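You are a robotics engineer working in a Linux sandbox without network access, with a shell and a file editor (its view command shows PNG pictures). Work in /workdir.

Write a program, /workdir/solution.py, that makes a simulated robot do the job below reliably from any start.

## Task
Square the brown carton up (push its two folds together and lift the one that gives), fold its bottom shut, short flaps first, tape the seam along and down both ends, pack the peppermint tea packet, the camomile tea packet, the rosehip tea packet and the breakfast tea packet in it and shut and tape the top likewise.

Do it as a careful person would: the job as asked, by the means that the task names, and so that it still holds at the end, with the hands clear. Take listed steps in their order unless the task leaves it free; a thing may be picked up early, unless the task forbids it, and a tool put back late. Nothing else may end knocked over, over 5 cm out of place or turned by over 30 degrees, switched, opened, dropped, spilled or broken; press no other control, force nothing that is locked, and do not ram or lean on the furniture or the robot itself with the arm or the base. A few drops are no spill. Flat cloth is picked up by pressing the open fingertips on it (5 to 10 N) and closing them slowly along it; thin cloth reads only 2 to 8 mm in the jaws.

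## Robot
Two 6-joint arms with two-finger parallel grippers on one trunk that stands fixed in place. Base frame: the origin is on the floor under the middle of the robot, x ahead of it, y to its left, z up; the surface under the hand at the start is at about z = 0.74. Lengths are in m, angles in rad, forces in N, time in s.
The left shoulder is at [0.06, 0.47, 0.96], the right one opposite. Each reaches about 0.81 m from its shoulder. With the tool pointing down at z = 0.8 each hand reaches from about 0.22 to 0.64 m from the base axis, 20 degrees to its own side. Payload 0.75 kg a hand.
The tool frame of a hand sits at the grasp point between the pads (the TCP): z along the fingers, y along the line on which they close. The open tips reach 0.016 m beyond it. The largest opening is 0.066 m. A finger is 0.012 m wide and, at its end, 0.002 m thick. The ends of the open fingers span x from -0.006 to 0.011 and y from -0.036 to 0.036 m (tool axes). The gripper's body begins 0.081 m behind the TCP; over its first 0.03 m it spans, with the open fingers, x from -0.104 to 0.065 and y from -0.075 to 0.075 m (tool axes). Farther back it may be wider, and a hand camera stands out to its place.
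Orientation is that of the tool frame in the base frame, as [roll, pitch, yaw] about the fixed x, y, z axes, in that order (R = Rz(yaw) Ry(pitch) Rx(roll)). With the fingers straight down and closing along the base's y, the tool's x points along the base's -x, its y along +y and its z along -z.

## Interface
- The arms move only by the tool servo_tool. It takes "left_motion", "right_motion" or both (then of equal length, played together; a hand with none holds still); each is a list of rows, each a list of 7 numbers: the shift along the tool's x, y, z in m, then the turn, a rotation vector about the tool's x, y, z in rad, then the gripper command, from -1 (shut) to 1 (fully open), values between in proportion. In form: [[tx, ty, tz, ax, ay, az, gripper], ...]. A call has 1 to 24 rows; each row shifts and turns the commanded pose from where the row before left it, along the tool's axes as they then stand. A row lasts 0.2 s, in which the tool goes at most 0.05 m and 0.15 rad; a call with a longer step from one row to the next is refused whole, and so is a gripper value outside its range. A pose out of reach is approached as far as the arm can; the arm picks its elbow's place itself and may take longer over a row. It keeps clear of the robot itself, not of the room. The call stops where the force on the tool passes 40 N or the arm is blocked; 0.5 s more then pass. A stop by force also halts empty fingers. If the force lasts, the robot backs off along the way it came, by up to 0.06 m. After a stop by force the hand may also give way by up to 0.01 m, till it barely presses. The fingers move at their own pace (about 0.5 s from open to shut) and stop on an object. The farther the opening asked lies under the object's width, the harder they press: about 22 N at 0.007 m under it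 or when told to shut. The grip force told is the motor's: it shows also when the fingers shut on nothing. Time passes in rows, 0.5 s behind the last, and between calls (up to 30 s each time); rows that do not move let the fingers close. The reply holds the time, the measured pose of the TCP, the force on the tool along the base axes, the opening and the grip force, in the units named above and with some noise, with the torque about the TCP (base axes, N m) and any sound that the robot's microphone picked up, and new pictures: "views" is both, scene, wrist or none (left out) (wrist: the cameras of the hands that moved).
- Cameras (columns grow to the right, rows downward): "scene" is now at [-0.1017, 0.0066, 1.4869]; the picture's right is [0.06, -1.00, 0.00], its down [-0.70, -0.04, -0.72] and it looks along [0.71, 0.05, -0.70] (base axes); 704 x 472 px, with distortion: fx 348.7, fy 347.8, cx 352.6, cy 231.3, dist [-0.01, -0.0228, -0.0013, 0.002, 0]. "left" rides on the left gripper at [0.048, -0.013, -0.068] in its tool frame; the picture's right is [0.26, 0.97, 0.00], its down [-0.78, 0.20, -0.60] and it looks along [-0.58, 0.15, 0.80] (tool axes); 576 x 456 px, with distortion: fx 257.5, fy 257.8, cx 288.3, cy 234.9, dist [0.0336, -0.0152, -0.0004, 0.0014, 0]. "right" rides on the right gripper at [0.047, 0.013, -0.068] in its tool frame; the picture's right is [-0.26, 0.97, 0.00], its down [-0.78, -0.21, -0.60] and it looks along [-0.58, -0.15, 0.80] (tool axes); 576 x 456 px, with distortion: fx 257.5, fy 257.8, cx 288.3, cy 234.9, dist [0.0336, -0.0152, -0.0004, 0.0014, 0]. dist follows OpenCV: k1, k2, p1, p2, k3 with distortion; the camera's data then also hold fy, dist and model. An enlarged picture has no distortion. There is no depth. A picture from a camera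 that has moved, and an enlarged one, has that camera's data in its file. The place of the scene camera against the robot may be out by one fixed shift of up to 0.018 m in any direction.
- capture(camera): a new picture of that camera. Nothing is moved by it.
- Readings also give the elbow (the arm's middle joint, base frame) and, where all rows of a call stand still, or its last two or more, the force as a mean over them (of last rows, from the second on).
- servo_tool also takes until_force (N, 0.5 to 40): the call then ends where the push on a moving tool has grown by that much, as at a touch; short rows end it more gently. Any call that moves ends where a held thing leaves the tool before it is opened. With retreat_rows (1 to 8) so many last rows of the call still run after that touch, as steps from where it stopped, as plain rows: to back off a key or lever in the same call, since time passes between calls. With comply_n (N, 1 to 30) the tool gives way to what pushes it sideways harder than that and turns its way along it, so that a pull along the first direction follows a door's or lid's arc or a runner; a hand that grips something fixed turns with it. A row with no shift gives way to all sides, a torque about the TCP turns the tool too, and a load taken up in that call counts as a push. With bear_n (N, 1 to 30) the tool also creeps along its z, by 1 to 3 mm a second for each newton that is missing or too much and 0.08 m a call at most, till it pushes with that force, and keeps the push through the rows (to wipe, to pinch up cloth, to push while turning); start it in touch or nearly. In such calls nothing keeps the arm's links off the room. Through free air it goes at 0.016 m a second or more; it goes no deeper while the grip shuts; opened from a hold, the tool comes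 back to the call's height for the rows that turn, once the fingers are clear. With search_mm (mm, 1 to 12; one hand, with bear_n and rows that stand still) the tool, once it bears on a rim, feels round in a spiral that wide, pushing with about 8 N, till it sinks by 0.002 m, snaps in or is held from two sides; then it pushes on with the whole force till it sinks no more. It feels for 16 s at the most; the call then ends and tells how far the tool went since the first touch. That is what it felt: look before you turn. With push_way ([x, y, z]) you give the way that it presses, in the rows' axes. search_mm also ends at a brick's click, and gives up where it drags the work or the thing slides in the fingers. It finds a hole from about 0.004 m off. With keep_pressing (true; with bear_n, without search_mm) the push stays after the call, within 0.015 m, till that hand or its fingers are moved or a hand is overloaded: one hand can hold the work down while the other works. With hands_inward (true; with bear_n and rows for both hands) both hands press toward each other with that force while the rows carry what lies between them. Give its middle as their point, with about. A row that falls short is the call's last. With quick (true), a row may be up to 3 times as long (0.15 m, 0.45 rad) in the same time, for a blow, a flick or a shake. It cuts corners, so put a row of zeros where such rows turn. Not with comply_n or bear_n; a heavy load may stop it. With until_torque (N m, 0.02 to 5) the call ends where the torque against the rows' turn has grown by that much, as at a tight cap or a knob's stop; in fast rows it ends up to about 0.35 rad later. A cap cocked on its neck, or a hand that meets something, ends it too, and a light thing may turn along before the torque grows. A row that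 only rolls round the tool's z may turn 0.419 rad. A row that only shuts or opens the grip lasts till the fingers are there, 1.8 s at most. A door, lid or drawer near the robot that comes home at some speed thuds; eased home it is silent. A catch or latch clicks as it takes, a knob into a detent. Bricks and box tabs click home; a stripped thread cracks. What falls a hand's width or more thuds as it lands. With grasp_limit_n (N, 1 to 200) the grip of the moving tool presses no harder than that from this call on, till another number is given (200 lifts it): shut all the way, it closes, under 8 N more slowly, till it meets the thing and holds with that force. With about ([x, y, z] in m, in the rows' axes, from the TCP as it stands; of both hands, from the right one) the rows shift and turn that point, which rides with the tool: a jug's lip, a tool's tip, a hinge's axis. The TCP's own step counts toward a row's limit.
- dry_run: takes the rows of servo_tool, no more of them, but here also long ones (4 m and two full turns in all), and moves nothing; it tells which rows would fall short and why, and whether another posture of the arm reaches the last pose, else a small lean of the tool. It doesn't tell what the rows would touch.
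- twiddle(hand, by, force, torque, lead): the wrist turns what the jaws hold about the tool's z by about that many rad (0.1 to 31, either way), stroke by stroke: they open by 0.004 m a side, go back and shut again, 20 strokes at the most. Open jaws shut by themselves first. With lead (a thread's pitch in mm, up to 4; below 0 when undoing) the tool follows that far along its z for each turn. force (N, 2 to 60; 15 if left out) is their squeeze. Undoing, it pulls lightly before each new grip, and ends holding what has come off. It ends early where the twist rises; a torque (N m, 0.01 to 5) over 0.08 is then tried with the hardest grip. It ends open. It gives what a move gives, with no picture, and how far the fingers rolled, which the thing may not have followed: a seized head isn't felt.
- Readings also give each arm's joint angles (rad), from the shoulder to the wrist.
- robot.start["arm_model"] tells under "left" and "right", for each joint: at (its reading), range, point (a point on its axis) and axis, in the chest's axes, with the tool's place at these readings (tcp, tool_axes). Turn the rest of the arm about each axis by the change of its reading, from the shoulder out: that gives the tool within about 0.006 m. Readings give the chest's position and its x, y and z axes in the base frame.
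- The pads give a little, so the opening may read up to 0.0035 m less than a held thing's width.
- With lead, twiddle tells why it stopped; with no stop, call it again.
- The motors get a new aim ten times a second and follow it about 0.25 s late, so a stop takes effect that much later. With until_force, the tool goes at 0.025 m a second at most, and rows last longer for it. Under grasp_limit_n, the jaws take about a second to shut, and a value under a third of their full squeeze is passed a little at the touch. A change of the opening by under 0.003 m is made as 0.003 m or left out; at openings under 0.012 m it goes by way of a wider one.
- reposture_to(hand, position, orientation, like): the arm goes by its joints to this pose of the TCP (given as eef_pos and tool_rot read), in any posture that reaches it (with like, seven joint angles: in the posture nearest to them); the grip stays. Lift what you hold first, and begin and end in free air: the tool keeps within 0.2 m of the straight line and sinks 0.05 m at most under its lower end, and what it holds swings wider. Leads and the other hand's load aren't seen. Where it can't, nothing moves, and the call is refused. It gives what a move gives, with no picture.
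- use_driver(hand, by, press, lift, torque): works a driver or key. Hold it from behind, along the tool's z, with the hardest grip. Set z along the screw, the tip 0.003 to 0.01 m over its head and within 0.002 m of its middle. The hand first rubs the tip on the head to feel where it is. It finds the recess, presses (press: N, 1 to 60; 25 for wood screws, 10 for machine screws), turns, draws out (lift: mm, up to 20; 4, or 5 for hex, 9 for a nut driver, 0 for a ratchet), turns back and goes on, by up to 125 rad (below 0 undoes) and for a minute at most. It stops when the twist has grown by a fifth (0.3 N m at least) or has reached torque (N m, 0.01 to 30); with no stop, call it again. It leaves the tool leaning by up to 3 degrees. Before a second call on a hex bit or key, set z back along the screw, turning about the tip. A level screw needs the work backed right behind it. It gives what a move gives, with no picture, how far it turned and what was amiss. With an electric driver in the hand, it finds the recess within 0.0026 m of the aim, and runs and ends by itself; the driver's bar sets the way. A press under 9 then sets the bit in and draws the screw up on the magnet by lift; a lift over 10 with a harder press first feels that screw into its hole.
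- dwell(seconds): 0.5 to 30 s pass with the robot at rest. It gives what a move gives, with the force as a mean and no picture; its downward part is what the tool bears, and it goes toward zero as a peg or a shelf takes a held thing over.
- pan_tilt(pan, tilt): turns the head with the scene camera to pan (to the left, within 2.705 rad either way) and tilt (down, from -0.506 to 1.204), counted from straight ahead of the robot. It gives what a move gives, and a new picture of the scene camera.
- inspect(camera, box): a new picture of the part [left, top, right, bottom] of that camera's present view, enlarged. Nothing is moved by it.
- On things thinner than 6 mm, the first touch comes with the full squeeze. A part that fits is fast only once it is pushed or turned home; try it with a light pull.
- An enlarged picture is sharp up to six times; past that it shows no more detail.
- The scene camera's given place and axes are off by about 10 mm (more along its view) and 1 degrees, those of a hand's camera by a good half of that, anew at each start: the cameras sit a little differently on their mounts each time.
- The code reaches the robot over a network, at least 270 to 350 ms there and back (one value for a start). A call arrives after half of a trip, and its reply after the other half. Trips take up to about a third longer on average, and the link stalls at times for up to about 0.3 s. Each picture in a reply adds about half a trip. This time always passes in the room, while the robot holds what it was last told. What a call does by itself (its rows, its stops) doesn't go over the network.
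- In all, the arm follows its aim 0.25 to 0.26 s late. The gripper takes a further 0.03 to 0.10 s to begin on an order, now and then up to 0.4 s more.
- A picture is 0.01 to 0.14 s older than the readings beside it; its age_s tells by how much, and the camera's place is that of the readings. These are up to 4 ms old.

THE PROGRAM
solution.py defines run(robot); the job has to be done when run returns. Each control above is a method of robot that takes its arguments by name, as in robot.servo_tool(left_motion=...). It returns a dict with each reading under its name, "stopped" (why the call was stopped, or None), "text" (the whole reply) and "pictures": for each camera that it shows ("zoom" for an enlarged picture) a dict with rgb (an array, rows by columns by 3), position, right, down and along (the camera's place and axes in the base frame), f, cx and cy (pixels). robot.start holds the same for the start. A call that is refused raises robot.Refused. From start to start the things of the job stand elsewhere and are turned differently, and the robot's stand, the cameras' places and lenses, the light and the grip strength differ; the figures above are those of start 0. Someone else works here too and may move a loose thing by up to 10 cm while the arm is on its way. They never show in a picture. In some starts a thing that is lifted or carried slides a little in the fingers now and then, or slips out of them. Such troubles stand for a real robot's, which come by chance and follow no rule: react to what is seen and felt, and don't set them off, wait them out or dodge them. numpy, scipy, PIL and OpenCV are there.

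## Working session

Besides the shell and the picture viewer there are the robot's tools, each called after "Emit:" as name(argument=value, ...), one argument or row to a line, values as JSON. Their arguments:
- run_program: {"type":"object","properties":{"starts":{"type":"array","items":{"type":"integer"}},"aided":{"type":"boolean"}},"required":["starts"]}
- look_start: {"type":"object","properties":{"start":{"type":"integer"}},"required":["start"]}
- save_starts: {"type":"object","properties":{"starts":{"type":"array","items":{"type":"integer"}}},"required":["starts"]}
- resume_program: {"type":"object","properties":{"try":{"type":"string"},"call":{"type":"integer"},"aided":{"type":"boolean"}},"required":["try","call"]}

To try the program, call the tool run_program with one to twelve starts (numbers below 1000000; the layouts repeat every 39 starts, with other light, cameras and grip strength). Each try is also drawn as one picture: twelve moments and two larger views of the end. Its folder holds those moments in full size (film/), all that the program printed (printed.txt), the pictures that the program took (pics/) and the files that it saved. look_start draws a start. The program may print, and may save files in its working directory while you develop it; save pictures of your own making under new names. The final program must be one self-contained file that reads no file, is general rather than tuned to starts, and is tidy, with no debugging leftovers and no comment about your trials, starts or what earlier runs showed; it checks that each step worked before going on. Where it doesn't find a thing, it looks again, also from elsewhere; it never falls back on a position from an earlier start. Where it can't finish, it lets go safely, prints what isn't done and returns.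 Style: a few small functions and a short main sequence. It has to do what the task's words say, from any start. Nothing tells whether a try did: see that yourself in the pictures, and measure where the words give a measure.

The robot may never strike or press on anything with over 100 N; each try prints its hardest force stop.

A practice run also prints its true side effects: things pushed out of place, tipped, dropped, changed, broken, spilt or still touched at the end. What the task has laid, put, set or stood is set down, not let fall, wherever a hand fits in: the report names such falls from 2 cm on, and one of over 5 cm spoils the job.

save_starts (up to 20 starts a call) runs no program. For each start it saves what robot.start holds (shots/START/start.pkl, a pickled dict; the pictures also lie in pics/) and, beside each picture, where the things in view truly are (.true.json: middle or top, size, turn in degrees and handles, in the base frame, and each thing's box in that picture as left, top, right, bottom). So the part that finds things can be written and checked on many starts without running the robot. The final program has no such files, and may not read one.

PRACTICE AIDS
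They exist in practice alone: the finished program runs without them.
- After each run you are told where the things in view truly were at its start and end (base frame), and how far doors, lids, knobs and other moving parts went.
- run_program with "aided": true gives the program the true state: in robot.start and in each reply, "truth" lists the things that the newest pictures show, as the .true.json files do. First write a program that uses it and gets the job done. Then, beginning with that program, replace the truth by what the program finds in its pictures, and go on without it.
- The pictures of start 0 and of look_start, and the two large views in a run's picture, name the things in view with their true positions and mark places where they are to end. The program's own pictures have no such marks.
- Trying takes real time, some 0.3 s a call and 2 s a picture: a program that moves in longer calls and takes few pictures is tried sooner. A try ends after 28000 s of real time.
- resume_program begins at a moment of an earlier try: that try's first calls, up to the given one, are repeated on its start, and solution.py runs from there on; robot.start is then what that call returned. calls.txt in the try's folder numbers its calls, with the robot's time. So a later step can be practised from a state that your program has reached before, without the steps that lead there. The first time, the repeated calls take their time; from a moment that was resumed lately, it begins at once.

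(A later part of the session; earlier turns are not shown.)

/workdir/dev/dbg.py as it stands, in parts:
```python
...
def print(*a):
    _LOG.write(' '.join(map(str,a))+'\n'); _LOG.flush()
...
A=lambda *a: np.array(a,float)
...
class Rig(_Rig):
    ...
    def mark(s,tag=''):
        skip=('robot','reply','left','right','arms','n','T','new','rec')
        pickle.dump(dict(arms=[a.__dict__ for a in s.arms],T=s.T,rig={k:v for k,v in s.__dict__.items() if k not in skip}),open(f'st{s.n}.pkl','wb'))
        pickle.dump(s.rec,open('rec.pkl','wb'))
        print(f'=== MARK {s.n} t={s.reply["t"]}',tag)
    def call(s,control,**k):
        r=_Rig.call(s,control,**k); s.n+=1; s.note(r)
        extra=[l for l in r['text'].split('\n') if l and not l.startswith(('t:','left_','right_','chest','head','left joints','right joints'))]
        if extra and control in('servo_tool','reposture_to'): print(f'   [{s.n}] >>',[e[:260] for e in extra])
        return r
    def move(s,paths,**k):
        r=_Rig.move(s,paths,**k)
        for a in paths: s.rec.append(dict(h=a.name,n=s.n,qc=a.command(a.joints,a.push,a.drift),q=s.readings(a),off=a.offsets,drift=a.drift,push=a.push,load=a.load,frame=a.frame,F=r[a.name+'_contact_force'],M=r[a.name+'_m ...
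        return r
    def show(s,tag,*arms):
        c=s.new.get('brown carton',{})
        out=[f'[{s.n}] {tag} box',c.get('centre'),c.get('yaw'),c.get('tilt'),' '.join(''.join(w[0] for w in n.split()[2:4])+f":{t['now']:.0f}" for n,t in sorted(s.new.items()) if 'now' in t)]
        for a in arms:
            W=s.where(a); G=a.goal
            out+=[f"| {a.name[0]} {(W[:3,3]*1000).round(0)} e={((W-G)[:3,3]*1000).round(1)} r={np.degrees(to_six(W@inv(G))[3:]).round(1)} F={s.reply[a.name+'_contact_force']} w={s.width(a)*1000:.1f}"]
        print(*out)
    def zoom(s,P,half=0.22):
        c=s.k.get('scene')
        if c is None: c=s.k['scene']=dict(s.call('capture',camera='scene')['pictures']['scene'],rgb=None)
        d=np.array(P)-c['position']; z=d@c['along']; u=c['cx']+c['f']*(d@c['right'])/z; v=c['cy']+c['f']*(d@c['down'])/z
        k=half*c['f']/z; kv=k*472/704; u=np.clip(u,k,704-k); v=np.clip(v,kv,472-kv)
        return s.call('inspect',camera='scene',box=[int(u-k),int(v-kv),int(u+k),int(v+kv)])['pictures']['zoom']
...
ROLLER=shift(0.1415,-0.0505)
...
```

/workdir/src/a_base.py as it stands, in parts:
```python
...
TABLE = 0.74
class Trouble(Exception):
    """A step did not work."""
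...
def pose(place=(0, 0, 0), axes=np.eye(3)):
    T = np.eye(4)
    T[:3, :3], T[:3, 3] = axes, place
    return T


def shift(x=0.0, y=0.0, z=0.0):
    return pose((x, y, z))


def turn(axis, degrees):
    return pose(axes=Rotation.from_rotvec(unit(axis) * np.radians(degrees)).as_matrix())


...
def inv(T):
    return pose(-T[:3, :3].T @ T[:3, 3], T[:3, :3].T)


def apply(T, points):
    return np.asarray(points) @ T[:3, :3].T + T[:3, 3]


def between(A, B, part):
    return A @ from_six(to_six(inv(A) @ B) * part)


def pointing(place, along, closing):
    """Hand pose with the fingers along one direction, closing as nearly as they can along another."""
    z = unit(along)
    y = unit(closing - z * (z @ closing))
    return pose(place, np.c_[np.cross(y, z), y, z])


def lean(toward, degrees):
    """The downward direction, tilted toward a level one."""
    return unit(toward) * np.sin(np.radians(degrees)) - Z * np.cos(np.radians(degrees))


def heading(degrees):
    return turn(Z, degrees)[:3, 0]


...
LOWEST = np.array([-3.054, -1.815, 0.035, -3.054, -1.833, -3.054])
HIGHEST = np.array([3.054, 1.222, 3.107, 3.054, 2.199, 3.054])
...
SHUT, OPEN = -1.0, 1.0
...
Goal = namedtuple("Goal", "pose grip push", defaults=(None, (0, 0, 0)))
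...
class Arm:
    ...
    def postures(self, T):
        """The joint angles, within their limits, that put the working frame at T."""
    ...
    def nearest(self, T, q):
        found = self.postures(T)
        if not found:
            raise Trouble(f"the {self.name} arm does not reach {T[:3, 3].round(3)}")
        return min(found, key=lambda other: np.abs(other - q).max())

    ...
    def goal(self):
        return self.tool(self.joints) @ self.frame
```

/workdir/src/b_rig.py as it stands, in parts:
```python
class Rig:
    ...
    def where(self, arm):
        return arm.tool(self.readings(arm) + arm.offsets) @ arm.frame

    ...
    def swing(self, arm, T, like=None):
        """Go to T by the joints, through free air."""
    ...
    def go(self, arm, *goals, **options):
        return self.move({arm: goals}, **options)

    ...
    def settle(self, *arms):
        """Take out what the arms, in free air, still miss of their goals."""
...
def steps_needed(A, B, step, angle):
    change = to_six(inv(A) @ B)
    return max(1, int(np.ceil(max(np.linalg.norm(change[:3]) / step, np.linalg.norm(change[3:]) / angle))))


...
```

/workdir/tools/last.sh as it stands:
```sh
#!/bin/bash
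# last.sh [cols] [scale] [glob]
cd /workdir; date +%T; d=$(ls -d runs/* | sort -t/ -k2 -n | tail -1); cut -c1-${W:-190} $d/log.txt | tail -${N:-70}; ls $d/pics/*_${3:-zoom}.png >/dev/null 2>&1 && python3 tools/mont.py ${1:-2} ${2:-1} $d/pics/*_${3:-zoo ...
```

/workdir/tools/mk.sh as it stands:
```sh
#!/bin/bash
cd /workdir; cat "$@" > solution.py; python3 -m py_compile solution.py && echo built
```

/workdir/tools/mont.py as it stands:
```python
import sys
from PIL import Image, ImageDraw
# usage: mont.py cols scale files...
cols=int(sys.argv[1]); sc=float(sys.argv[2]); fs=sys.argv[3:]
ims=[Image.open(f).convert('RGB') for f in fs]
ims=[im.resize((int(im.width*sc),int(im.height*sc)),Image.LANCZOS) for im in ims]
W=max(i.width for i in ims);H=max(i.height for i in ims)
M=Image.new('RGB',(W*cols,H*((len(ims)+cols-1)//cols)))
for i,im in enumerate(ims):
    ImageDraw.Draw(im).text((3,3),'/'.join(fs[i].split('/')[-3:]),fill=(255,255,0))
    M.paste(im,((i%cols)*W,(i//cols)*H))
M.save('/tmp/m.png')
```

View /tmp/m.png

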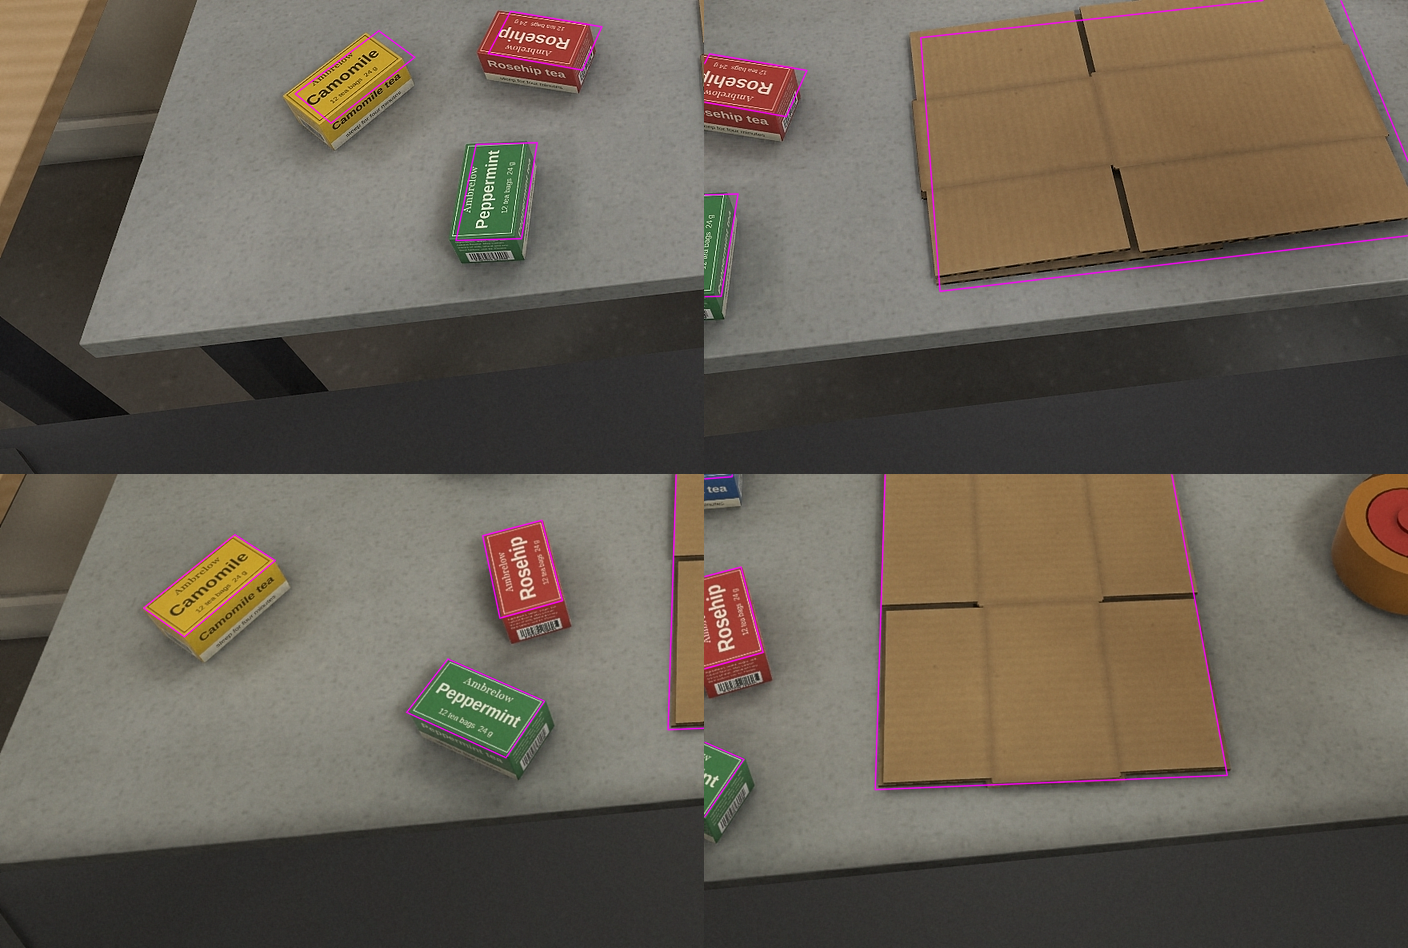

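```bash
cd /workdir
python3 - <<'EOF'
import re
p='/workdir/src/b_rig.py'; s=open(p).read()
s+='''def best_path(arm, choices):
    """Of several lists of poses, the one that the arm follows most easily, and the posture to begin it in."""
    rated = []
    for poses in choices:
        dense = [between(A, B, part) for A, B in zip(poses, poses[1:] + poses[-1:])
                 for part in np.linspace(0, 1, steps_needed(A, B, 0.04, 0.13), endpoint=False)]
        for first in arm.postures(poses[0]):
            path = [first]
            try:
                for T in dense:
                    path.append(arm.nearest(T, path[-1]))
            except Trouble:
                continue
            jump, path = np.abs(np.diff(path, axis=0)).max(), np.array(path)
            room = min((path - LOWEST).min(), (HIGHEST - path).min(), 0.3)
            if jump < 0.6:
                rated.append((room - jump - 0.1 * np.abs(path[:, 3]).max(), poses, first))
    if not rated:
        raise Trouble(f"the {arm.name} arm finds no way to {choices[0][-1][:3, 3].round(3)}")
    return max(rated, key=lambda entry: entry[0])[1:]


'''
open(p,'w').write(s)
EOF
cat >> dev/dbg.py <<'EOF'
TF=shift(.08,.2)@turn(Z,1.15)@shift(-.08,-.2)
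def gun_true(g):
    t=g.T['red tape gun']; return TF@pose(t['centre'])@turn(Z,t['yaw'])
def part(g,n): return apply(TF,g.T[('brown carton '+n).strip()]['centre'])
def parts(g): print('   ',{n[13:]:(apply(TF,t['centre'])*1000).round().astype(int).tolist() for n,t in g.new.items() if n.startswith('brown') and 'centre' in t})
def gun_show(g,tag):
    t=g.new.get('red tape gun',{}); W=inv(TF)@g.where(g.right)@inv(ROLLER)
    if t: print('   gun: c',(apply(inv(W),t['centre'])*1000).round(1),'h',(apply(inv(W),t['handles'][0])*1000-A(-93.5,-16.5,0)).round(1) if 'handles' in t else '',t['size'],{k:v for k,v in t.items() if k not in('name','centre','size','yaw','tilt','foot_top_z','handles')},[n for n in g.new if not n.startswith('brown') and 'packet' not in n and n!='red tape gun'])
    g.show(tag,g.right)
EOF
cat > dev/f3.py <<'EOF'
def run(robot):
    g=Rig(robot,('014_start28',31)); L,R=g.arms
    g.k['scene']=dict(g.call('pan_tilt',pan=-0.12,tilt=0.85)['pictures']['scene'],rgb=None)
    B=TF@pose([0.463,-0.119,0.894])@turn(Z,-88); u,v=B[:3,0],B[:3,1]
    P=apply(B,[0,-0.039,0]); C=A(0.40,-0.08,TABLE+0.163); ch=[]
    for s in (1,-1):
        T=pointing(P,v,s*Z); E=pointing(C-Y*0.076,-Z,-s*Y)
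        ch.append([pose(-v*0.1+Z*0.05)@T,pose(-v*0.1)@T,T,shift(z=0.085)@T,pointing(P+Z*0.085+v*0.02,-Z,s*v),shift(z=0.06)@E,E])
    path,q=best_path(R,ch); print(q)
    g.swing(R,path[0],q); g.go(R,Goal(path[1],0.2)); g.go(R,path[2],speed=0.08); g.settle(R); g.show('in',R)
    g.go(R,Goal(path[2],SHUT),rest=3); g.show('shut',R); g.zoom(P); R.load=(0.9,A(0,0,0.04))
    g.go(R,path[3],speed=0.08); g.show('up',R); g.zoom(P)
    g.go(R,path[4],rate=0.5); g.show('turned',R); g.zoom(P); parts(g)
    g.go(R,path[5],rate=0.5); g.show('yawed',R); g.zoom(P); parts(g); g.mark()
    g.go(R,path[6],speed=0.05); g.show('down',R); parts(g); R.load=(0,A(0,0,0))
    g.go(R,Goal(path[6],0),rest=2); g.go(R,shift(z=0.12)@path[6],views='wrist'); g.show('away',R); g.zoom(P); parts(g); g.mark()
EOF
tools/mk.sh src/a_base.py src/b_rig.py dev/dbg.py dev/f3.py
```

```text
built
```

Emit:
resume_program(
  try="014_start28",
  call=31,
  aided=true,
)

```text
start 28: the program ran to its end; ended at 98 s after 17 calls; force stops 0; side effects: none; picture: runs/018_start28/film.png
truly, at the start (base frame, m): brown carton middle [0.438, -0.094, 0.742], turned -89.0 degrees; peppermint tea packet middle [0.347, 0.184, 0.759], turned -4.0 degrees; brown carton inside top [0.396, -0.094, 0.818], turned -89.0 degrees; camomile tea packet middle [0.47, 0.312, 0.759], turned -43.0 degrees; rosehip tea packet middle [0.492, 0.157, 0.759], turned 72.0 degrees; breakfast tea packet middle [0.655, 0.24, 0.759], turned -165.0 degrees; brown carton left bottom flap middle [0.355, -0.06, 0.748], turned to 0.0 degrees (shut 90.0, open 0.0); brown carton front bottom flap middle [0.352, -0.095, 0.742], turned to 0.0 degrees (shut 90.0, open 0.0); brown carton left wall middle [0.438, -0.058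, 0.748], turned to 2.0 degrees (shut 90.0, open 0.0); brown carton back bottom flap middle [0.355, -0.245, 0.751], turned to 0.0 degrees (shut 90.0, open 0.0); brown carton back wall middle [0.442, -0.243, 0.751], turned to 178.0 degrees (shut 90.0, open 0.0); brown carton left top flap middle [0.52, -0.057, 0.748], turned to 0.0 degrees (shut 90.0, open 0.0); brown carton front top flap middle [0.525, -0.092, 0.742], turned to 0.0 degrees (shut 90.0, open 0.0); brown carton back top flap middle [0.528, -0.242, 0.751], turned to 0.0 degrees (shut 90.0, open 0.0)
truly, at the end (base frame, m): brown carton middle [0.414, -0.007, 0.864], turned 178.0 degrees; peppermint tea packet middle [0.347, 0.184, 0.759], turned -4.0 degrees; brown carton inside top [0.412, -0.083, 0.906], turned 178.0 degrees; camomile tea packet middle [0.47, 0.312, 0.759], turned -43.0 degrees; rosehip tea packet middle [0.5, 0.158, 0.759], turned 79.0 degrees; breakfast tea packet middle [0.655, 0.24, 0.759], turned -165.0 degrees; brown carton back bottom flap middle [0.389, -0.158, 0.95], turned to 0.0 degrees (shut 90.0, open 0.0); brown carton right bottom flap middle [0.29, -0.079, 0.946], turned to -0.0 degrees (shut 90.0, open 0.0); brown carton left bottom flap middle [0.513, -0.086, 0.946], turned to 0.0 degrees (shut 90.0, open 0.0); brown carton back wall middle [0.389, -0.158, 0.864], turned to 97.8 degrees (shut 90.0, open 0.0); brown carton front bottom flap middle [0.414, -0.007, 0.95], turned to 0.9 degrees (shut 90.0, open 0.0); brown carton right wall middle [0.29, -0.079, 0.864], turned to 82.2 degrees (shut 90.0, open 0.0); brown carton left wall middle [0.513, -0.086, 0.864], turned to 82.2 degrees (shut 90.0, open 0.0); brown carton back top flap middle [0.389, -0.158, 0.778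], turned to 0.0 degrees (shut 90.0, open 0.0); brown carton right top flap middle [0.29, -0.079, 0.782], turned to -0.0 degrees (shut 90.0, open 0.0); brown carton left top flap middle [0.513, -0.086, 0.782], turned to 0.0 degrees (shut 90.0, open 0.0)
truly, parts that move: brown carton left bottom flap turns from 90 (shut) to 0 (open) degrees: 0 at the start, 0 to 0 on the way, 0 at the end; brown carton front bottom flap turns from 90 (shut) to 0 (open) degrees: 0 at the start, 0 to 0.9 on the way, 0.9 at the end; brown carton left wall turns from 90 (shut) to 0 (open) degrees: 2 at the start, 2 to 82.7 on the way, 82.2 at the end; brown carton back bottom flap turns from 90 (shut) to 0 (open) degrees: 0 at the start, 0 to 0 on the way, 0 at the end; brown carton back wall turns from 90 (shut) to 0 (open) degrees: 178 at the start, 97.3 to 178 on the way, 97.8 at the end; brown carton left top flap turns from 90 (shut) to 0 (open) degrees: 0 at the start, 0 to 0 on the way, 0 at the end; brown carton front top flap turns from 90 (shut) to 0 (open) degrees: 0 at the start, 0 to 0.2 on the way, 0.2 at the end; brown carton back top flap turns from 90 (shut) to 0 (open) degrees: 0 at the start, 0 to 0 on the way, 0 at the end
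```

```bash
cd /workdir && W=400 N=80 tools/last.sh 3 0.75
```

```text
02:14:41
[ 1.41   0.468  2.13  -1.756  1.46   1.038]
[36] in box [0.463, -0.1, 0.742] -88.0 0 bb:0 bt:0 bw:97 fb:1 lb:0 lt:0 lw:83 rb:-0 rt:-0 rw:83 | r [ 431. -114.  895.] e=[ 0.3 -0.4  0.5] r=[ 0.2 -0.1  0. ] F=[-2.5, -3.8, 3.3] w=40.0
[37] shut box [0.463, -0.1, 0.742] -88.0 0 bb:0 bt:0 bw:97 fb:1 lb:0 lt:0 lw:83 rb:-0 rt:-0 rw:83 | r [ 431. -113.  896.] e=[0.6 0.7 1.9] r=[ 0.5 -0.5  0.1] F=[-1.7, -3.9, 3.5] w=3.0
[39] up box [0.463, -0.102, 0.821] -89.0 1 bb:0 bt:0 bw:98 fb:1 lb:0 lt:0 lw:82 rb:-0 rt:-0 rw:82 | r [ 432. -115.  974.] e=[ 1.5 -1.5 -4.6] r=[-0.4 -0.  -0.3] F=[-0.8, -1.4, -5.3] w=3.0
[41] turned box [0.289, -0.103, 0.935] -88.0 89 bb:0 bt:0 bw:98 fb:1 lb:0 lt:0 lw:82 rb:-0 rt:-0 rw:82 | r [ 450. -112.  980.] e=[ 0.1 -0.1  1.3] r=[-0.1 -0.1 -0.2] F=[-8.7, -7.0, -4.4] w=3.0
    {'': [295, -99, 936], 'back bottom flap': [446, -110, 1024], 'back wall': [447, -111, 938], 'right bottom flap': [375, -215, 1021], 'right wall': [376, -216, 938], 'back top flap': [448, -113, 851], 'left bottom flap': [365, 9, 1017], 'left wall': [366, 7, 935], 'front bottom flap': [294, -97, 1022], 'right top flap': [377, -218, 856], 'left top flap': [367, 6, 852]}
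[43] yawed box [0.412, -0.008, 0.913] 179.0 88 bb:0 bt:0 bw:98 fb:1 lb:0 lt:0 lw:82 rb:-0 rt:-0 rw:82 | r [ 399. -155.  959.] e=[-1.  1. -4.] r=[-0.3  0.6  0.1] F=[7.5, 6.4, -0.2] w=3.0
    {'': [417, -1, 913], 'back bottom flap': [397, -152, 1004], 'back wall': [396, -154, 917], 'right bottom flap': [296, -75, 999], 'right wall': [295, -77, 917], 'back top flap': [394, -156, 831], 'left bottom flap': [520, -76, 996], 'left wall': [518, -78, 913], 'front bottom flap': [418, 1, 999], 'right top flap': [294, -79, 834], 'left top flap': [517, -80, 831]}
=== MARK 44 t=91.8 
[45] down box [0.414, -0.007, 0.864] 178.0 90 bb:0 bt:0 bw:98 fb:1 lb:0 lt:0 lw:82 rb:-0 rt:-0 rw:82 | r [ 398. -153.  907.] e=[-1.5  3.   3.8] r=[ 0.5 -0.3 -0.2] F=[0.8, -0.2, 6.4] w=3.0
    {'': [418, 0, 864], 'back bottom flap': [396, -152, 950], 'back wall': [396, -152, 864], 'right bottom flap': [296, -75, 946], 'right wall': [296, -75, 864], 'back top flap': [396, -152, 778], 'left bottom flap': [519, -77, 946], 'left wall': [519, -77, 864], 'front bottom flap': [418, 0, 950], 'right top flap': [296, -75, 782], 'left top flap': [519, -77, 782]}
[47] away box [0.414, -0.007, 0.864] 178.0 90 bb:0 bt:0 bw:98 fb:1 lb:0 lt:0 lw:82 rb:-0 rt:-0 rw:82 | r [ 399. -155. 1015.] e=[-1.2  1.4 -7.8] r=[-0.4  0.9 -0.5] F=[-1.5, -1.3, -2.4] w=32.9
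    {'': [418, 0, 864], 'back bottom flap': [396, -152, 950], 'right bottom flap': [296, -75, 946], 'left bottom flap': [519, -77, 946], 'back wall': [396, -152, 864], 'front bottom flap': [418, 0, 950], 'right wall': [296, -75, 864], 'left wall': [519, -77, 864], 'back top flap': [396, -152, 778], 'right top flap': [296, -75, 782], 'left top flap': [519, -77, 782]}
=== MARK 48 t=97.5 
```

View /tmp/m.png

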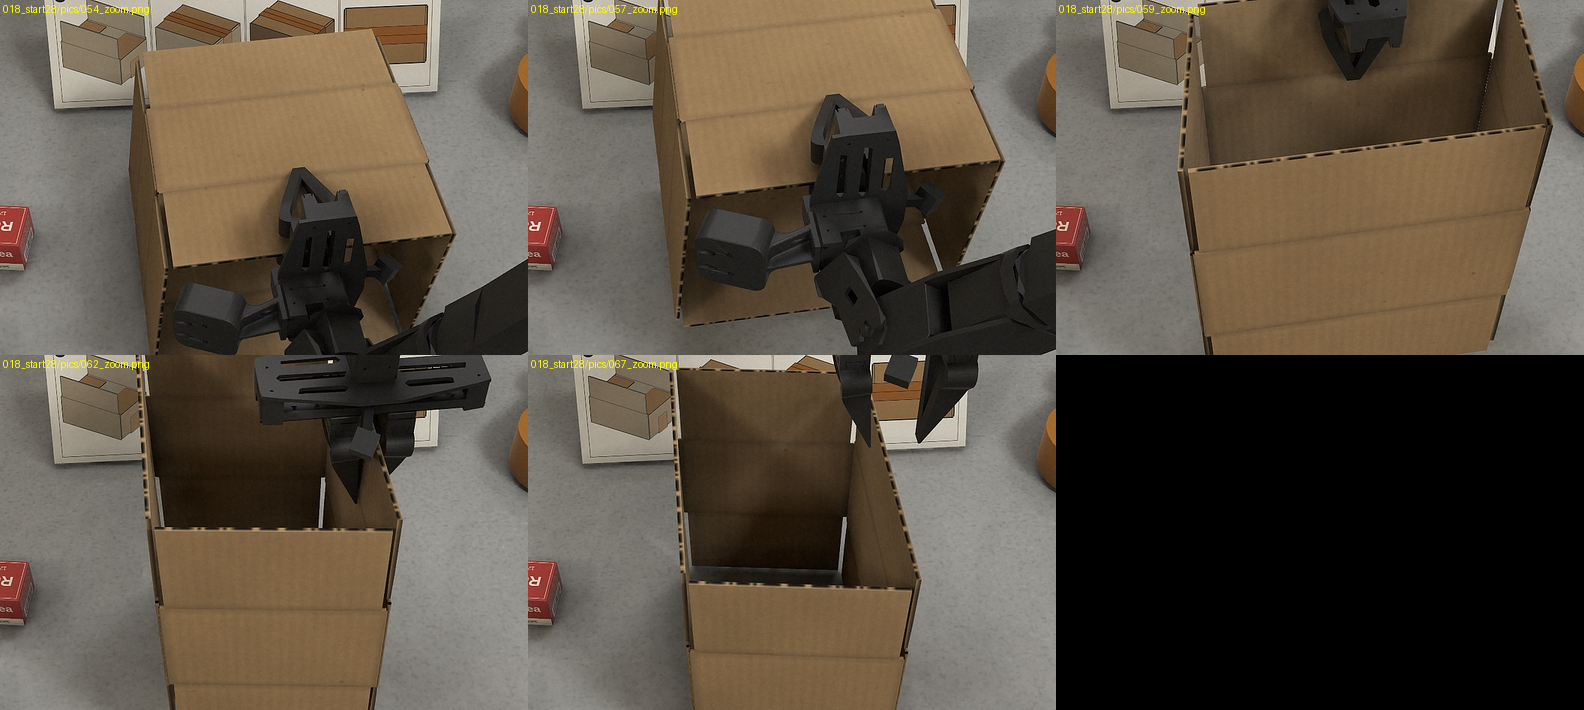

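```bash
cd /workdir
cat > dev/f4.py <<'EOF'
def run(robot):
    g=Rig(robot,('018_start28',48)); L,R=g.arms
    g.go(R,Goal(shift(z=0.02)@R.goal,SHUT))
    for Hg,d,ln in ((A(0.519,-0.077,0.908),heading(180-8),30),(A(0.296,-0.075,0.908),heading(-4),0)):
        at=lambda a,r=0.04: pointing(Hg+r*(Z*np.cos(np.radians(a))+d*np.sin(np.radians(a))),lean(X,ln),X)
        s=pointing(Hg-d*0.03+Z*0.055,lean(X,ln),X)
        ch=[[T@turn(Z,r) for T in (s@shift(z=-0.05),s,at(20),at(45),at(70),at(90),at(110),at(130),at(145))] for r in (0,180)]
        p,q=best_path(R,ch); print(q)
        g.go(R,p[0]@shift(z=-0.03),p[0],p[1],speed=0.1); g.show('start',R)
        for T in p[2:6]: g.go(R,T,speed=0.05); g.show('arc',R)
        g.zoom(A(0.41,-0.08,0.9)); g.go(R,p[4],p[3],p[2],speed=0.05); g.show('back',R)
        g.go(R,*p[3:7],speed=0.05); g.show('arc',R)
        for T in p[7:]: g.go(R,T,speed=0.05); g.show('arc',R)
        g.zoom(A(0.41,-0.08,0.9))
        g.go(R,pose(d*0.05+Z*0.01)@R.goal,pose(d*0.05+Z*0.14)@R.goal,speed=0.1,views='wrist'); g.show('out',R); g.zoom(A(0.41,-0.08,0.9)); parts(g); g.mark()
EOF
tools/mk.sh src/a_base.py src/b_rig.py dev/dbg.py dev/f4.py
```

```text
built
```

Emit:
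resume_program(
  try="018_start28",
  call=48,
  aided=true,
)

```text
start 28: the program ran to its end; ended at 141 s after 27 calls; force stops 0; side effects: none; picture: runs/019_start28/film.png
truly, at the start (base frame, m): brown carton middle [0.438, -0.094, 0.742], turned -89.0 degrees; peppermint tea packet middle [0.347, 0.184, 0.759], turned -4.0 degrees; brown carton inside top [0.396, -0.094, 0.818], turned -89.0 degrees; camomile tea packet middle [0.47, 0.312, 0.759], turned -43.0 degrees; rosehip tea packet middle [0.492, 0.157, 0.759], turned 72.0 degrees; breakfast tea packet middle [0.655, 0.24, 0.759], turned -165.0 degrees; brown carton left bottom flap middle [0.355, -0.06, 0.748], turned to 0.0 degrees (shut 90.0, open 0.0); brown carton front bottom flap middle [0.352, -0.095, 0.742], turned to 0.0 degrees (shut 90.0, open 0.0); brown carton left wall middle [0.438, -0.058, 0.748], turned to 2.0 degrees (shut 90.0, open 0.0); brown carton back bottom flap middle [0.355, -0.245, 0.751], turned to 0.0 degrees (shut 90.0, open 0.0); brown carton back wall middle [0.442, -0.243, 0.751], turned to 178.0 degrees (shut 90.0, open 0.0); brown carton left top flap middle [0.52, -0.057, 0.748], turned to 0.0 degrees (shut 90.0, open 0.0); brown carton front top flap middle [0.525, -0.092, 0.742], turned to 0.0 degrees (shut 90.0, open 0.0); brown carton back top flap middle [0.528, -0.242, 0.751], turned to 0.0 degrees (shut 90.0, open 0.0)
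truly, at the end (base frame, m): brown carton middle [0.38, 0.011, 0.864], turned 175.0 degrees; peppermint tea packet middle [0.347, 0.184, 0.759], turned -4.0 degrees; brown carton inside top [0.373, -0.065, 0.906], turned 175.0 degrees; camomile tea packet middle [0.47, 0.312, 0.759], turned -43.0 degrees; rosehip tea packet middle [0.5, 0.158, 0.759], turned 79.0 degrees; breakfast tea packet middle [0.655, 0.24, 0.759], turned -165.0 degrees; brown carton back bottom flap middle [0.359, -0.141, 0.95], turned to 0.3 degrees (shut 90.0, open 0.0); brown carton front bottom flap middle [0.38, 0.012, 0.95], turned to -1.4 degrees (shut 90.0, open 0.0); brown carton right bottom flap middle [0.271, -0.057, 0.944], turned to 19.7 degrees (shut 90.0, open 0.0); brown carton left bottom flap middle [0.446, -0.07, 0.923], turned to 67.9 degrees (shut 90.0, open 0.0); brown carton back wall middle [0.359, -0.141, 0.864], turned to 93.2 degrees (shut 90.0, open 0.0); brown carton right wall middle [0.258, -0.055, 0.864], turned to 86.8 degrees (shut 90.0, open 0.0); brown carton left wall middle [0.481, -0.075, 0.864], turned to 86.8 degrees (shut 90.0, open 0.0); brown carton back top flap middle [0.359, -0.14, 0.778], turned to 1.5 degrees (shut 90.0, open 0.0); brown carton front top flap middle [0.38, 0.01, 0.778], turned to 1.4 degrees (shut 90.0, open 0.0); brown carton right top flap middle [0.258, -0.055, 0.782], turned to -0.0 degrees (shut 90.0, open 0.0)
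truly, parts that move: brown carton left bottom flap turns from 90 (shut) to 0 (open) degrees: 0 at the start, -0.9 to 122.5 on the way, 67.9 at the end; brown carton front bottom flap turns from 90 (shut) to 0 (open) degrees: 0 at the start, -4.4 to 0.9 on the way, -1.4 at the end; brown carton left wall turns from 90 (shut) to 0 (open) degrees: 2 at the start, 2 to 87.5 on the way, 86.8 at the end; brown carton back bottom flap turns from 90 (shut) to 0 (open) degrees: 0 at the start, 0 to 0.4 on the way, 0.3 at the end; brown carton back wall turns from 90 (shut) to 0 (open) degrees: 178 at the start, 92.5 to 178 on the way, 93.2 at the end; brown carton left top flap turns from 90 (shut) to 0 (open) degrees: 0 at the start, 0 to 0 on the way, 0 at the end; brown carton front top flap turns from 90 (shut) to 0 (open) degrees: 0 at the start, 0 to 5.7 on the way, 1.4 at the end; brown carton back top flap turns from 90 (shut) to 0 (open) degrees: 0 at the start, -3.8 to 1.5 on the way, 1.5 at the end
```

```bash
cd /workdir && W=400 N=80 tools/last.sh 3 0.75 | sed 's/ r=\[[^]]*\]//; s/ .t:-\?0//g'
```

```text
02:17:38
[ 0.83   0.648  0.823 -0.391  1.319  2.431]
[50] start box [0.418, -0.007, 0.868] 178.0 90 bb:0 bw:98 fb:1 lb:-1 lw:82 rb:-0 rw:82 | r [552. -81. 974.] e=[ 3.1  0.2 10.8] F=[-0.1, -1.3, 4.4] w=0.0
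[51] arc box [0.414, -0.006, 0.864] 178.0 90 bb:0 bw:98 fb:-1 ft:1 lb:24 lw:82 rb:-0 rw:82 | r [512. -75. 969.] e=[ 6.3  0.5 23. ] F=[4.2, 4.0, 11.4] w=0.0
[52] arc box [0.414, -0.004, 0.864] 178.0 90 bb:0 bt:-1 bw:98 fb:-4 ft:2 lb:44 lw:82 rb:-0 rw:82 | r [492. -68. 953.] e=[ 1.   4.6 16.8] F=[4.6, 4.4, 9.0] w=0.0
[53] arc box [0.413, -0.004, 0.864] 178.0 90 bb:0 bw:96 fb:-4 ft:2 lb:55 lw:84 rb:-0 rw:84 | r [489. -71. 938.] e=[ 7.2  0.7 16.5] F=[5.2, 4.4, 8.2] w=0.0
[54] arc box [0.411, 0.0, 0.864] 176.0 90 bb:0 bw:93 fb:-2 ft:2 lb:78 lw:87 rb:-0 rw:87 | r [486. -71. 921.] e=[ 6.9  0.7 13.2] F=[2.9, 0.7, 7.7] w=0.0
[56] back box [0.408, -0.001, 0.864] 176.0 90 bb:0 bt:1 bw:93 fb:-2 ft:1 lb:40 lw:87 rb:-0 rw:87 | r [505. -75. 946.] e=[-0.6 -0.   0.3] F=[-6.1, -6.6, -2.2] w=0.0
[57] arc box [0.404, 0.0, 0.864] 175.0 90 bb:0 bt:1 bw:92 fb:-2 ft:1 lb:103 lw:88 rb:-0 rw:88 | r [488. -72. 906.] e=[ 6.  -0.6 12. ] F=[1.1, -0.7, 8.2] w=0.0
[58] arc box [0.405, 0.002, 0.864] 175.0 90 bb:0 bt:-1 bw:93 fb:-2 ft:2 lb:122 lw:87 rb:-0 rw:87 | r [491. -70. 898.] e=[ 2.7  2.6 15.3] F=[-8.2, -7.4, 11.4] w=0.0
[59] arc box [0.408, 0.005, 0.864] 176.0 90 bb:-0 bt:-4 bw:93 fb:-2 ft:3 lb:122 lw:87 rb:-0 rw:87 | r [494. -64. 898.] e=[-2.1  9.5 22.6] F=[-9.2, -5.7, 17.0] w=0.0
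[61] out box [0.379, 0.006, 0.864] 173.0 90 bb:0 bw:93 fb:-1 ft:1 lb:68 lw:87 rb:-0 rw:87 | r [ 447.  -67. 1011.] e=[-0.2 -0.1 -4.4] F=[0.2, -0.8, -2.9] w=0.0
    {'': [383, 12, 864], 'left bottom flap': [448, -71, 923], 'front bottom flap': [383, 12, 950], 'back bottom flap': [361, -140, 950], 'left wall': [483, -76, 864], 'right bottom flap': [260, -53, 946], 'back wall': [361, -140, 864], 'right wall': [260, -53, 864], 'left top flap': [483, -76, 782], 'front top flap': [383, 11, 778], 'back top flap': [361, -140, 778]}
=== MARK 62 t=119.5 
[1.092 0.307 1.262 0.    1.573 2.663]
[63] start box [0.354, 0.013, 0.881] 173.0 91 bb:0 bt:-2 bw:93 fb:-1 ft:6 lb:68 lw:87 rb:35 rw:87 | r [264. -71. 973.] e=[-2.2  2.2 10.1] F=[0.2, -1.4, 9.3] w=0.0
[64] arc box [0.367, 0.013, 0.864] 175.0 90 bb:0 bt:-1 bw:93 fb:-1 ft:1 lb:68 lw:87 rb:15 rw:87 | r [308. -76. 945.] e=[-1.6 -0.3 -0.3] F=[-4.0, -6.3, -2.1] w=0.0
[65] arc box [0.367, 0.013, 0.864] 175.0 90 bb:0 bt:-1 bw:93 fb:-1 ft:1 lb:68 lw:87 rb:15 rw:87 | r [322. -75. 936.] e=[-1.8  1.5 -0.4] F=[-2.5, -3.4, 0.0] w=0.0
[66] arc box [0.367, 0.013, 0.864] 175.0 90 bb:0 bt:-1 bw:93 fb:-1 ft:1 lb:68 lw:87 rb:15 rw:87 | r [333. -77. 922.] e=[-0.6  0.4  0.7] F=[0.6, 1.0, 1.8] w=0.0
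[67] arc box [0.367, 0.013, 0.864] 175.0 90 bb:0 bt:-1 bw:93 fb:-1 ft:1 lb:68 lw:87 rb:15 rw:87 | r [335. -78. 909.] e=[-0.6 -0.1  1. ] F=[-0.1, 0.4, 2.3] w=0.0
[69] back box [0.367, 0.013, 0.864] 175.0 90 bb:0 bt:-1 bw:93 fb:-1 ft:1 lb:68 lw:87 rb:15 rw:87 | r [309. -76. 943.] e=[-0.7  0.3 -2.9] F=[5.1, 6.0, 0.3] w=0.0
[70] arc box [0.367, 0.013, 0.864] 175.0 90 bb:0 bt:-1 bw:93 fb:-1 ft:1 lb:68 lw:87 rb:15 rw:87 | r [333. -77. 895.] e=[-0.   0.6  0.5] F=[1.1, 0.9, 3.7] w=0.0
[71] arc box [0.351, 0.014, 0.875] 175.0 91 bb:0 bt:-1 bw:93 fb:-1 ft:2 lb:68 lw:87 rb:36 rw:87 | r [328. -78. 884.] e=[ 1.1 -1.   1.5] F=[2.2, 0.8, 5.2] w=0.0
[72] arc box [0.342, 0.017, 0.879] 174.0 91 bb:0 bt:-1 bw:93 fb:-1 ft:4 lb:68 lw:87 rb:41 rw:87 | r [320. -75. 879.] e=[1.1 1.4 3.6] F=[2.9, 3.0, 4.7] w=0.0
[74] out box [0.38, 0.011, 0.864] 175.0 90 bb:0 bt:2 bw:93 fb:-1 ft:1 lb:68 lw:87 rb:20 rw:87 | r [ 371.  -81. 1014.] e=[ 1.8 -0.4 -0.8] F=[-6.2, -7.8, -3.4] w=0.0
    {'': [384, 17, 864], 'back bottom flap': [366, -135, 950], 'front bottom flap': [384, 18, 950], 'right bottom flap': [276, -53, 944], 'left bottom flap': [451, -63, 923], 'back wall': [366, -135, 864], 'right wall': [263, -51, 864], 'left wall': [486, -67, 864], 'back top flap': [366, -134, 778], 'front top flap': [384, 16, 778], 'right top flap': [263, -51, 782]}
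=== MARK 75 t=139.8 
```

View /tmp/m.png

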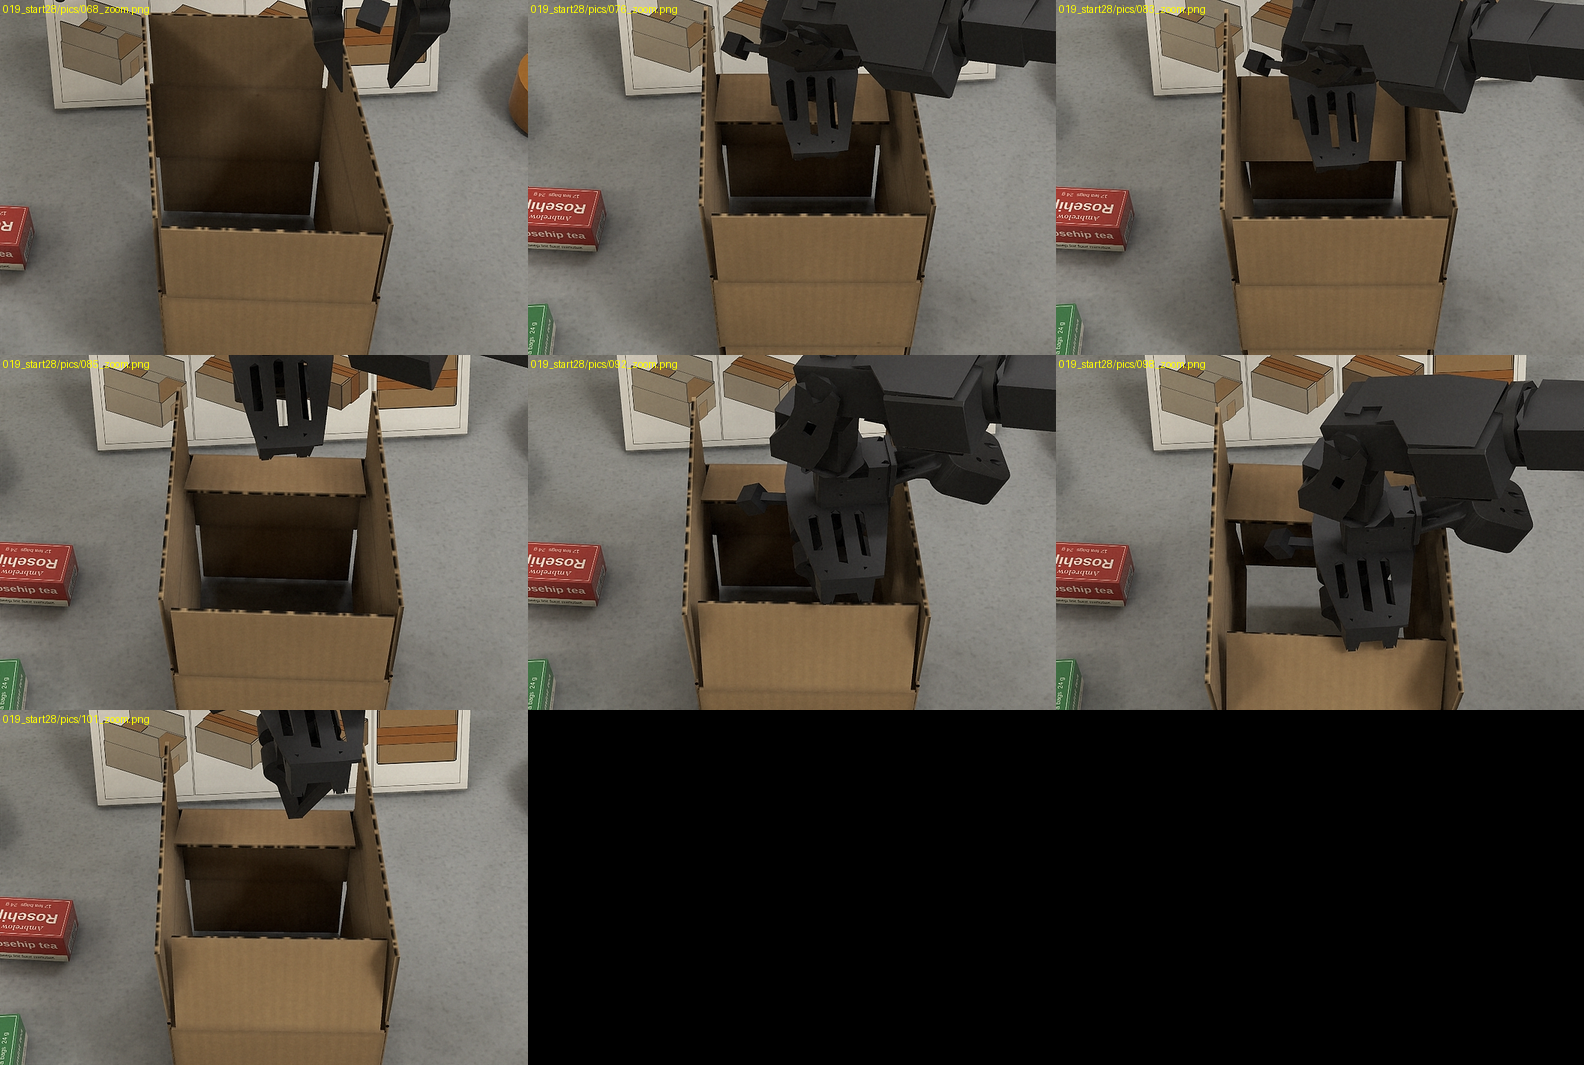

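```bash
cd /workdir
cat >> dev/dbg.py <<'EOF'
def box_true(g,rim):
    l,r=part(g,'left wall'),part(g,'right wall'); d=l-r
    return pose([*((l+r)/2)[:2],rim])@turn(Z,np.degrees(np.arctan2(d[1],d[0])))
def arc(Hg,d,a,r): return Hg+r*(Z*np.cos(np.radians(a))+d*np.sin(np.radians(a)))
EOF
cat > dev/f5.py <<'EOF'
def run(robot):
    g=Rig(robot,('018_start28',44)); L,R=g.arms
    E=pose([0.38+0.076,-0.04,TABLE+0.165],(turn(Z,90)@R.goal)[:3,:3])
    g.go(R,shift(z=0.04)@E,rate=0.5); g.go(R,E,speed=0.05); R.load=(0,A(0,0,0))
    g.go(R,Goal(E,0),rest=2); g.go(R,shift(z=0.11)@E,Goal(shift(-0.05,-0.15,0.13)@E,SHUT),views='wrist'); g.show('away',R); parts(g)
    B=box_true(g,0.908); P={}
    for a in g.arms:
        d=-a.side*B[:3,0]; Hg=B[:3,3]-d*0.1115
        ps=[Hg-d*0.06+Z*0.11,Hg-d*0.03+Z*0.05]+[arc(Hg,d,t,0.05) for t in (0,20,40,60,80,100,116,100,80,60,40)]+[Hg-d*0.02+Z*0.07,Hg-d*0.04+Z*0.1]
        P[a],q=best_path(a,[[pointing(p,lean(d,30),s*d) for p in ps] for s in (1,-1)]); print(q); g.swing(a,P[a][0],q)
    g.move({a:P[a][1:2] for a in P},speed=0.1); g.mark()
    for i,j in ((2,6),(6,9),(9,15)):
        g.move({a:P[a][i:j] for a in P},speed=0.06); g.show('arc',L,R)
    g.zoom(B[:3,3]); g.mark()
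    B=box_true(g,0.912)
    for a in g.arms:
        e=a.side*B[:3,0]; d=-a.side*B[:3,1]; Hg=B[:3,3]-d*0.076+e*0.06
        ps=[Hg-d*0.04+Z*0.1+e*0.08,Hg-d*0.04+Z*0.055]+[arc(Hg,d,t,0.058) for t in (-10,10,25,40,60,75,87)]
        P[a]=[pointing(p,lean(d-e,35),a.goal[:3,1]) for p in ps]
    g.move({a:P[a][:3] for a in P},speed=0.1); g.show('long',L,R)
    for i in range(3,9):
        g.move({a:P[a][i:i+1] for a in P},speed=0.05); g.show('long',L,R)
        if i in (4,6,8): g.zoom(B[:3,3])
    g.mark()
EOF
tools/mk.sh src/a_base.py src/b_rig.py dev/dbg.py dev/f5.py
cat > tools/l.sh <<'EOF'
#!/bin/bash
W=${W:-420} N=${N:-80} /workdir/tools/last.sh ${1:-3} ${2:-0.7} $3 | sed 's/ r=\[[^]]*\]//g; s/ .t:-\?[01] / /g; s/ .t:-\?[01] / /g; s/ w=0.0//g; s/ [br]w:[0-9]*//g; s/  */ /g; s/\. / /g; s/\[ /[/g'
EOF
chmod +x tools/l.sh
```

```text
built
```

Emit:
resume_program(
  try="018_start28",
  call=44,
  aided=true,
)

```text
start 28: the program crashed; ended at 92 s after 0 calls; force stops 0; side effects: tea carton back is still touched; tea carton back bottom is still touched; picture: runs/020_start28/film.png
truly, at the start (base frame, m): brown carton middle [0.438, -0.094, 0.742], turned -89.0 degrees; peppermint tea packet middle [0.347, 0.184, 0.759], turned -4.0 degrees; brown carton inside top [0.396, -0.094, 0.818], turned -89.0 degrees; camomile tea packet middle [0.47, 0.312, 0.759], turned -43.0 degrees; rosehip tea packet middle [0.492, 0.157, 0.759], turned 72.0 degrees; breakfast tea packet middle [0.655, 0.24, 0.759], turned -165.0 degrees; brown carton left bottom flap middle [0.355, -0.06, 0.748], turned to 0.0 degrees (shut 90.0, open 0.0); brown carton front bottom flap middle [0.352, -0.095, 0.742], turned to 0.0 degrees (shut 90.0, open 0.0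); brown carton left wall middle [0.438, -0.058, 0.748], turned to 2.0 degrees (shut 90.0, open 0.0); brown carton back bottom flap middle [0.355, -0.245, 0.751], turned to 0.0 degrees (shut 90.0, open 0.0); brown carton back wall middle [0.442, -0.243, 0.751], turned to 178.0 degrees (shut 90.0, open 0.0); brown carton left top flap middle [0.52, -0.057, 0.748], turned to 0.0 degrees (shut 90.0, open 0.0); brown carton front top flap middle [0.525, -0.092, 0.742], turned to 0.0 degrees (shut 90.0, open 0.0); brown carton back top flap middle [0.528, -0.242, 0.751], turned to 0.0 degrees (shut 90.0, open 0.0)
truly, at the end (base frame, m): brown carton middle [0.413, -0.008, 0.913], turned 179.0 degrees; peppermint tea packet middle [0.347, 0.184, 0.759], turned -4.0 degrees; brown carton inside top [0.412, -0.084, 0.957], turned 179.0 degrees; camomile tea packet middle [0.47, 0.312, 0.759], turned -43.0 degrees; rosehip tea packet middle [0.5, 0.158, 0.759], turned 79.0 degrees; breakfast tea packet middle [0.655, 0.24, 0.759], turned -165.0 degrees; brown carton back bottom flap middle [0.39, -0.158, 1.004], turned to 0.0 degrees (shut 90.0, open 0.0); brown carton back wall middle [0.389, -0.16, 0.917], turned to 97.9 degrees (shut 90.0, open 0.0); brown carton right bottom flap middle [0.29, -0.079, 0.999], turned to -0.0 degrees (shut 90.0, open 0.0); brown carton right wall middle [0.289, -0.081, 0.917], turned to 82.1 degrees (shut 90.0, open 0.0); brown carton back top flap middle [0.387, -0.162, 0.831], turned to 0.0 degrees (shut 90.0, open 0.0); brown carton left bottom flap middle [0.514, -0.085, 0.996], turned to 0.0 degrees (shut 90.0, open 0.0); brown carton left wall middle [0.512, -0.087, 0.913], turned to 82.1 degrees (shut 90.0, open 0.0); brown carton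 front bottom flap middle [0.414, -0.006, 0.999], turned to 0.9 degrees (shut 90.0, open 0.0); brown carton right top flap middle [0.288, -0.083, 0.834], turned to -0.0 degrees (shut 90.0, open 0.0); brown carton left top flap middle [0.511, -0.089, 0.831], turned to 0.0 degrees (shut 90.0, open 0.0)
truly, parts that move: brown carton left bottom flap turns from 90 (shut) to 0 (open) degrees: 0 at the start, 0 to 0 on the way, 0 at the end; brown carton front bottom flap turns from 90 (shut) to 0 (open) degrees: 0 at the start, 0 to 0.9 on the way, 0.9 at the end; brown carton left wall turns from 90 (shut) to 0 (open) degrees: 2 at the start, 2 to 82.7 on the way, 82.1 at the end; brown carton back bottom flap turns from 90 (shut) to 0 (open) degrees: 0 at the start, 0 to 0 on the way, 0 at the end; brown carton back wall turns from 90 (shut) to 0 (open) degrees: 178 at the start, 97.3 to 178 on the way, 97.9 at the end; brown carton left top flap turns from 90 (shut) to 0 (open) degrees: 0 at the start, 0 to 0 on the way, 0 at the end; brown carton front top flap turns from 90 (shut) to 0 (open) degrees: 0 at the start, 0 to 0 on the way, 0 at the end; brown carton back top flap turns from 90 (shut) to 0 (open) degrees: 0 at the start, 0 to 0 on the way, 0 at the end
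Traceback (most recent call last):
  File "solution.py", line 373, in run
    g.go(R,shift(z=0.04)@E,rate=0.5); g.go(R,E,speed=0.05); R.load=(0,A(0,0,0))
    ~~~~^^^^^^^^^^^^^^^^^^^^^^^^^^^^
  File "solution.py", line 210, in go
    return self.move({arm: goals}, **options)
           ~~~~~~~~~^^^^^^^^^^^^^^^^^^^^^^^^^
  File "solution.py", line 332, in move
    r=_Rig.move(s,paths,**k)
  File "solution.py", line 215, in move
    states = {arm: joint_path(arm, goals) for arm, goals in samples.items()}
                   ~~~~~~~~~~^^^^^^^^^^^^
  File "solution.py", line 271, in joint_path
    new = arm.nearest(goal.pose, q)
  File "solution.py", line 143, in nearest
    raise Trouble(f"the {self.name} arm does not reach {T[:3, 3].round(3)}")
<run_path>.Trouble: the right arm does not reach [ 0.449 -0.054  0.947]
```

```bash
cd /workdir && tools/l.sh
```

```text
02:19:51
```

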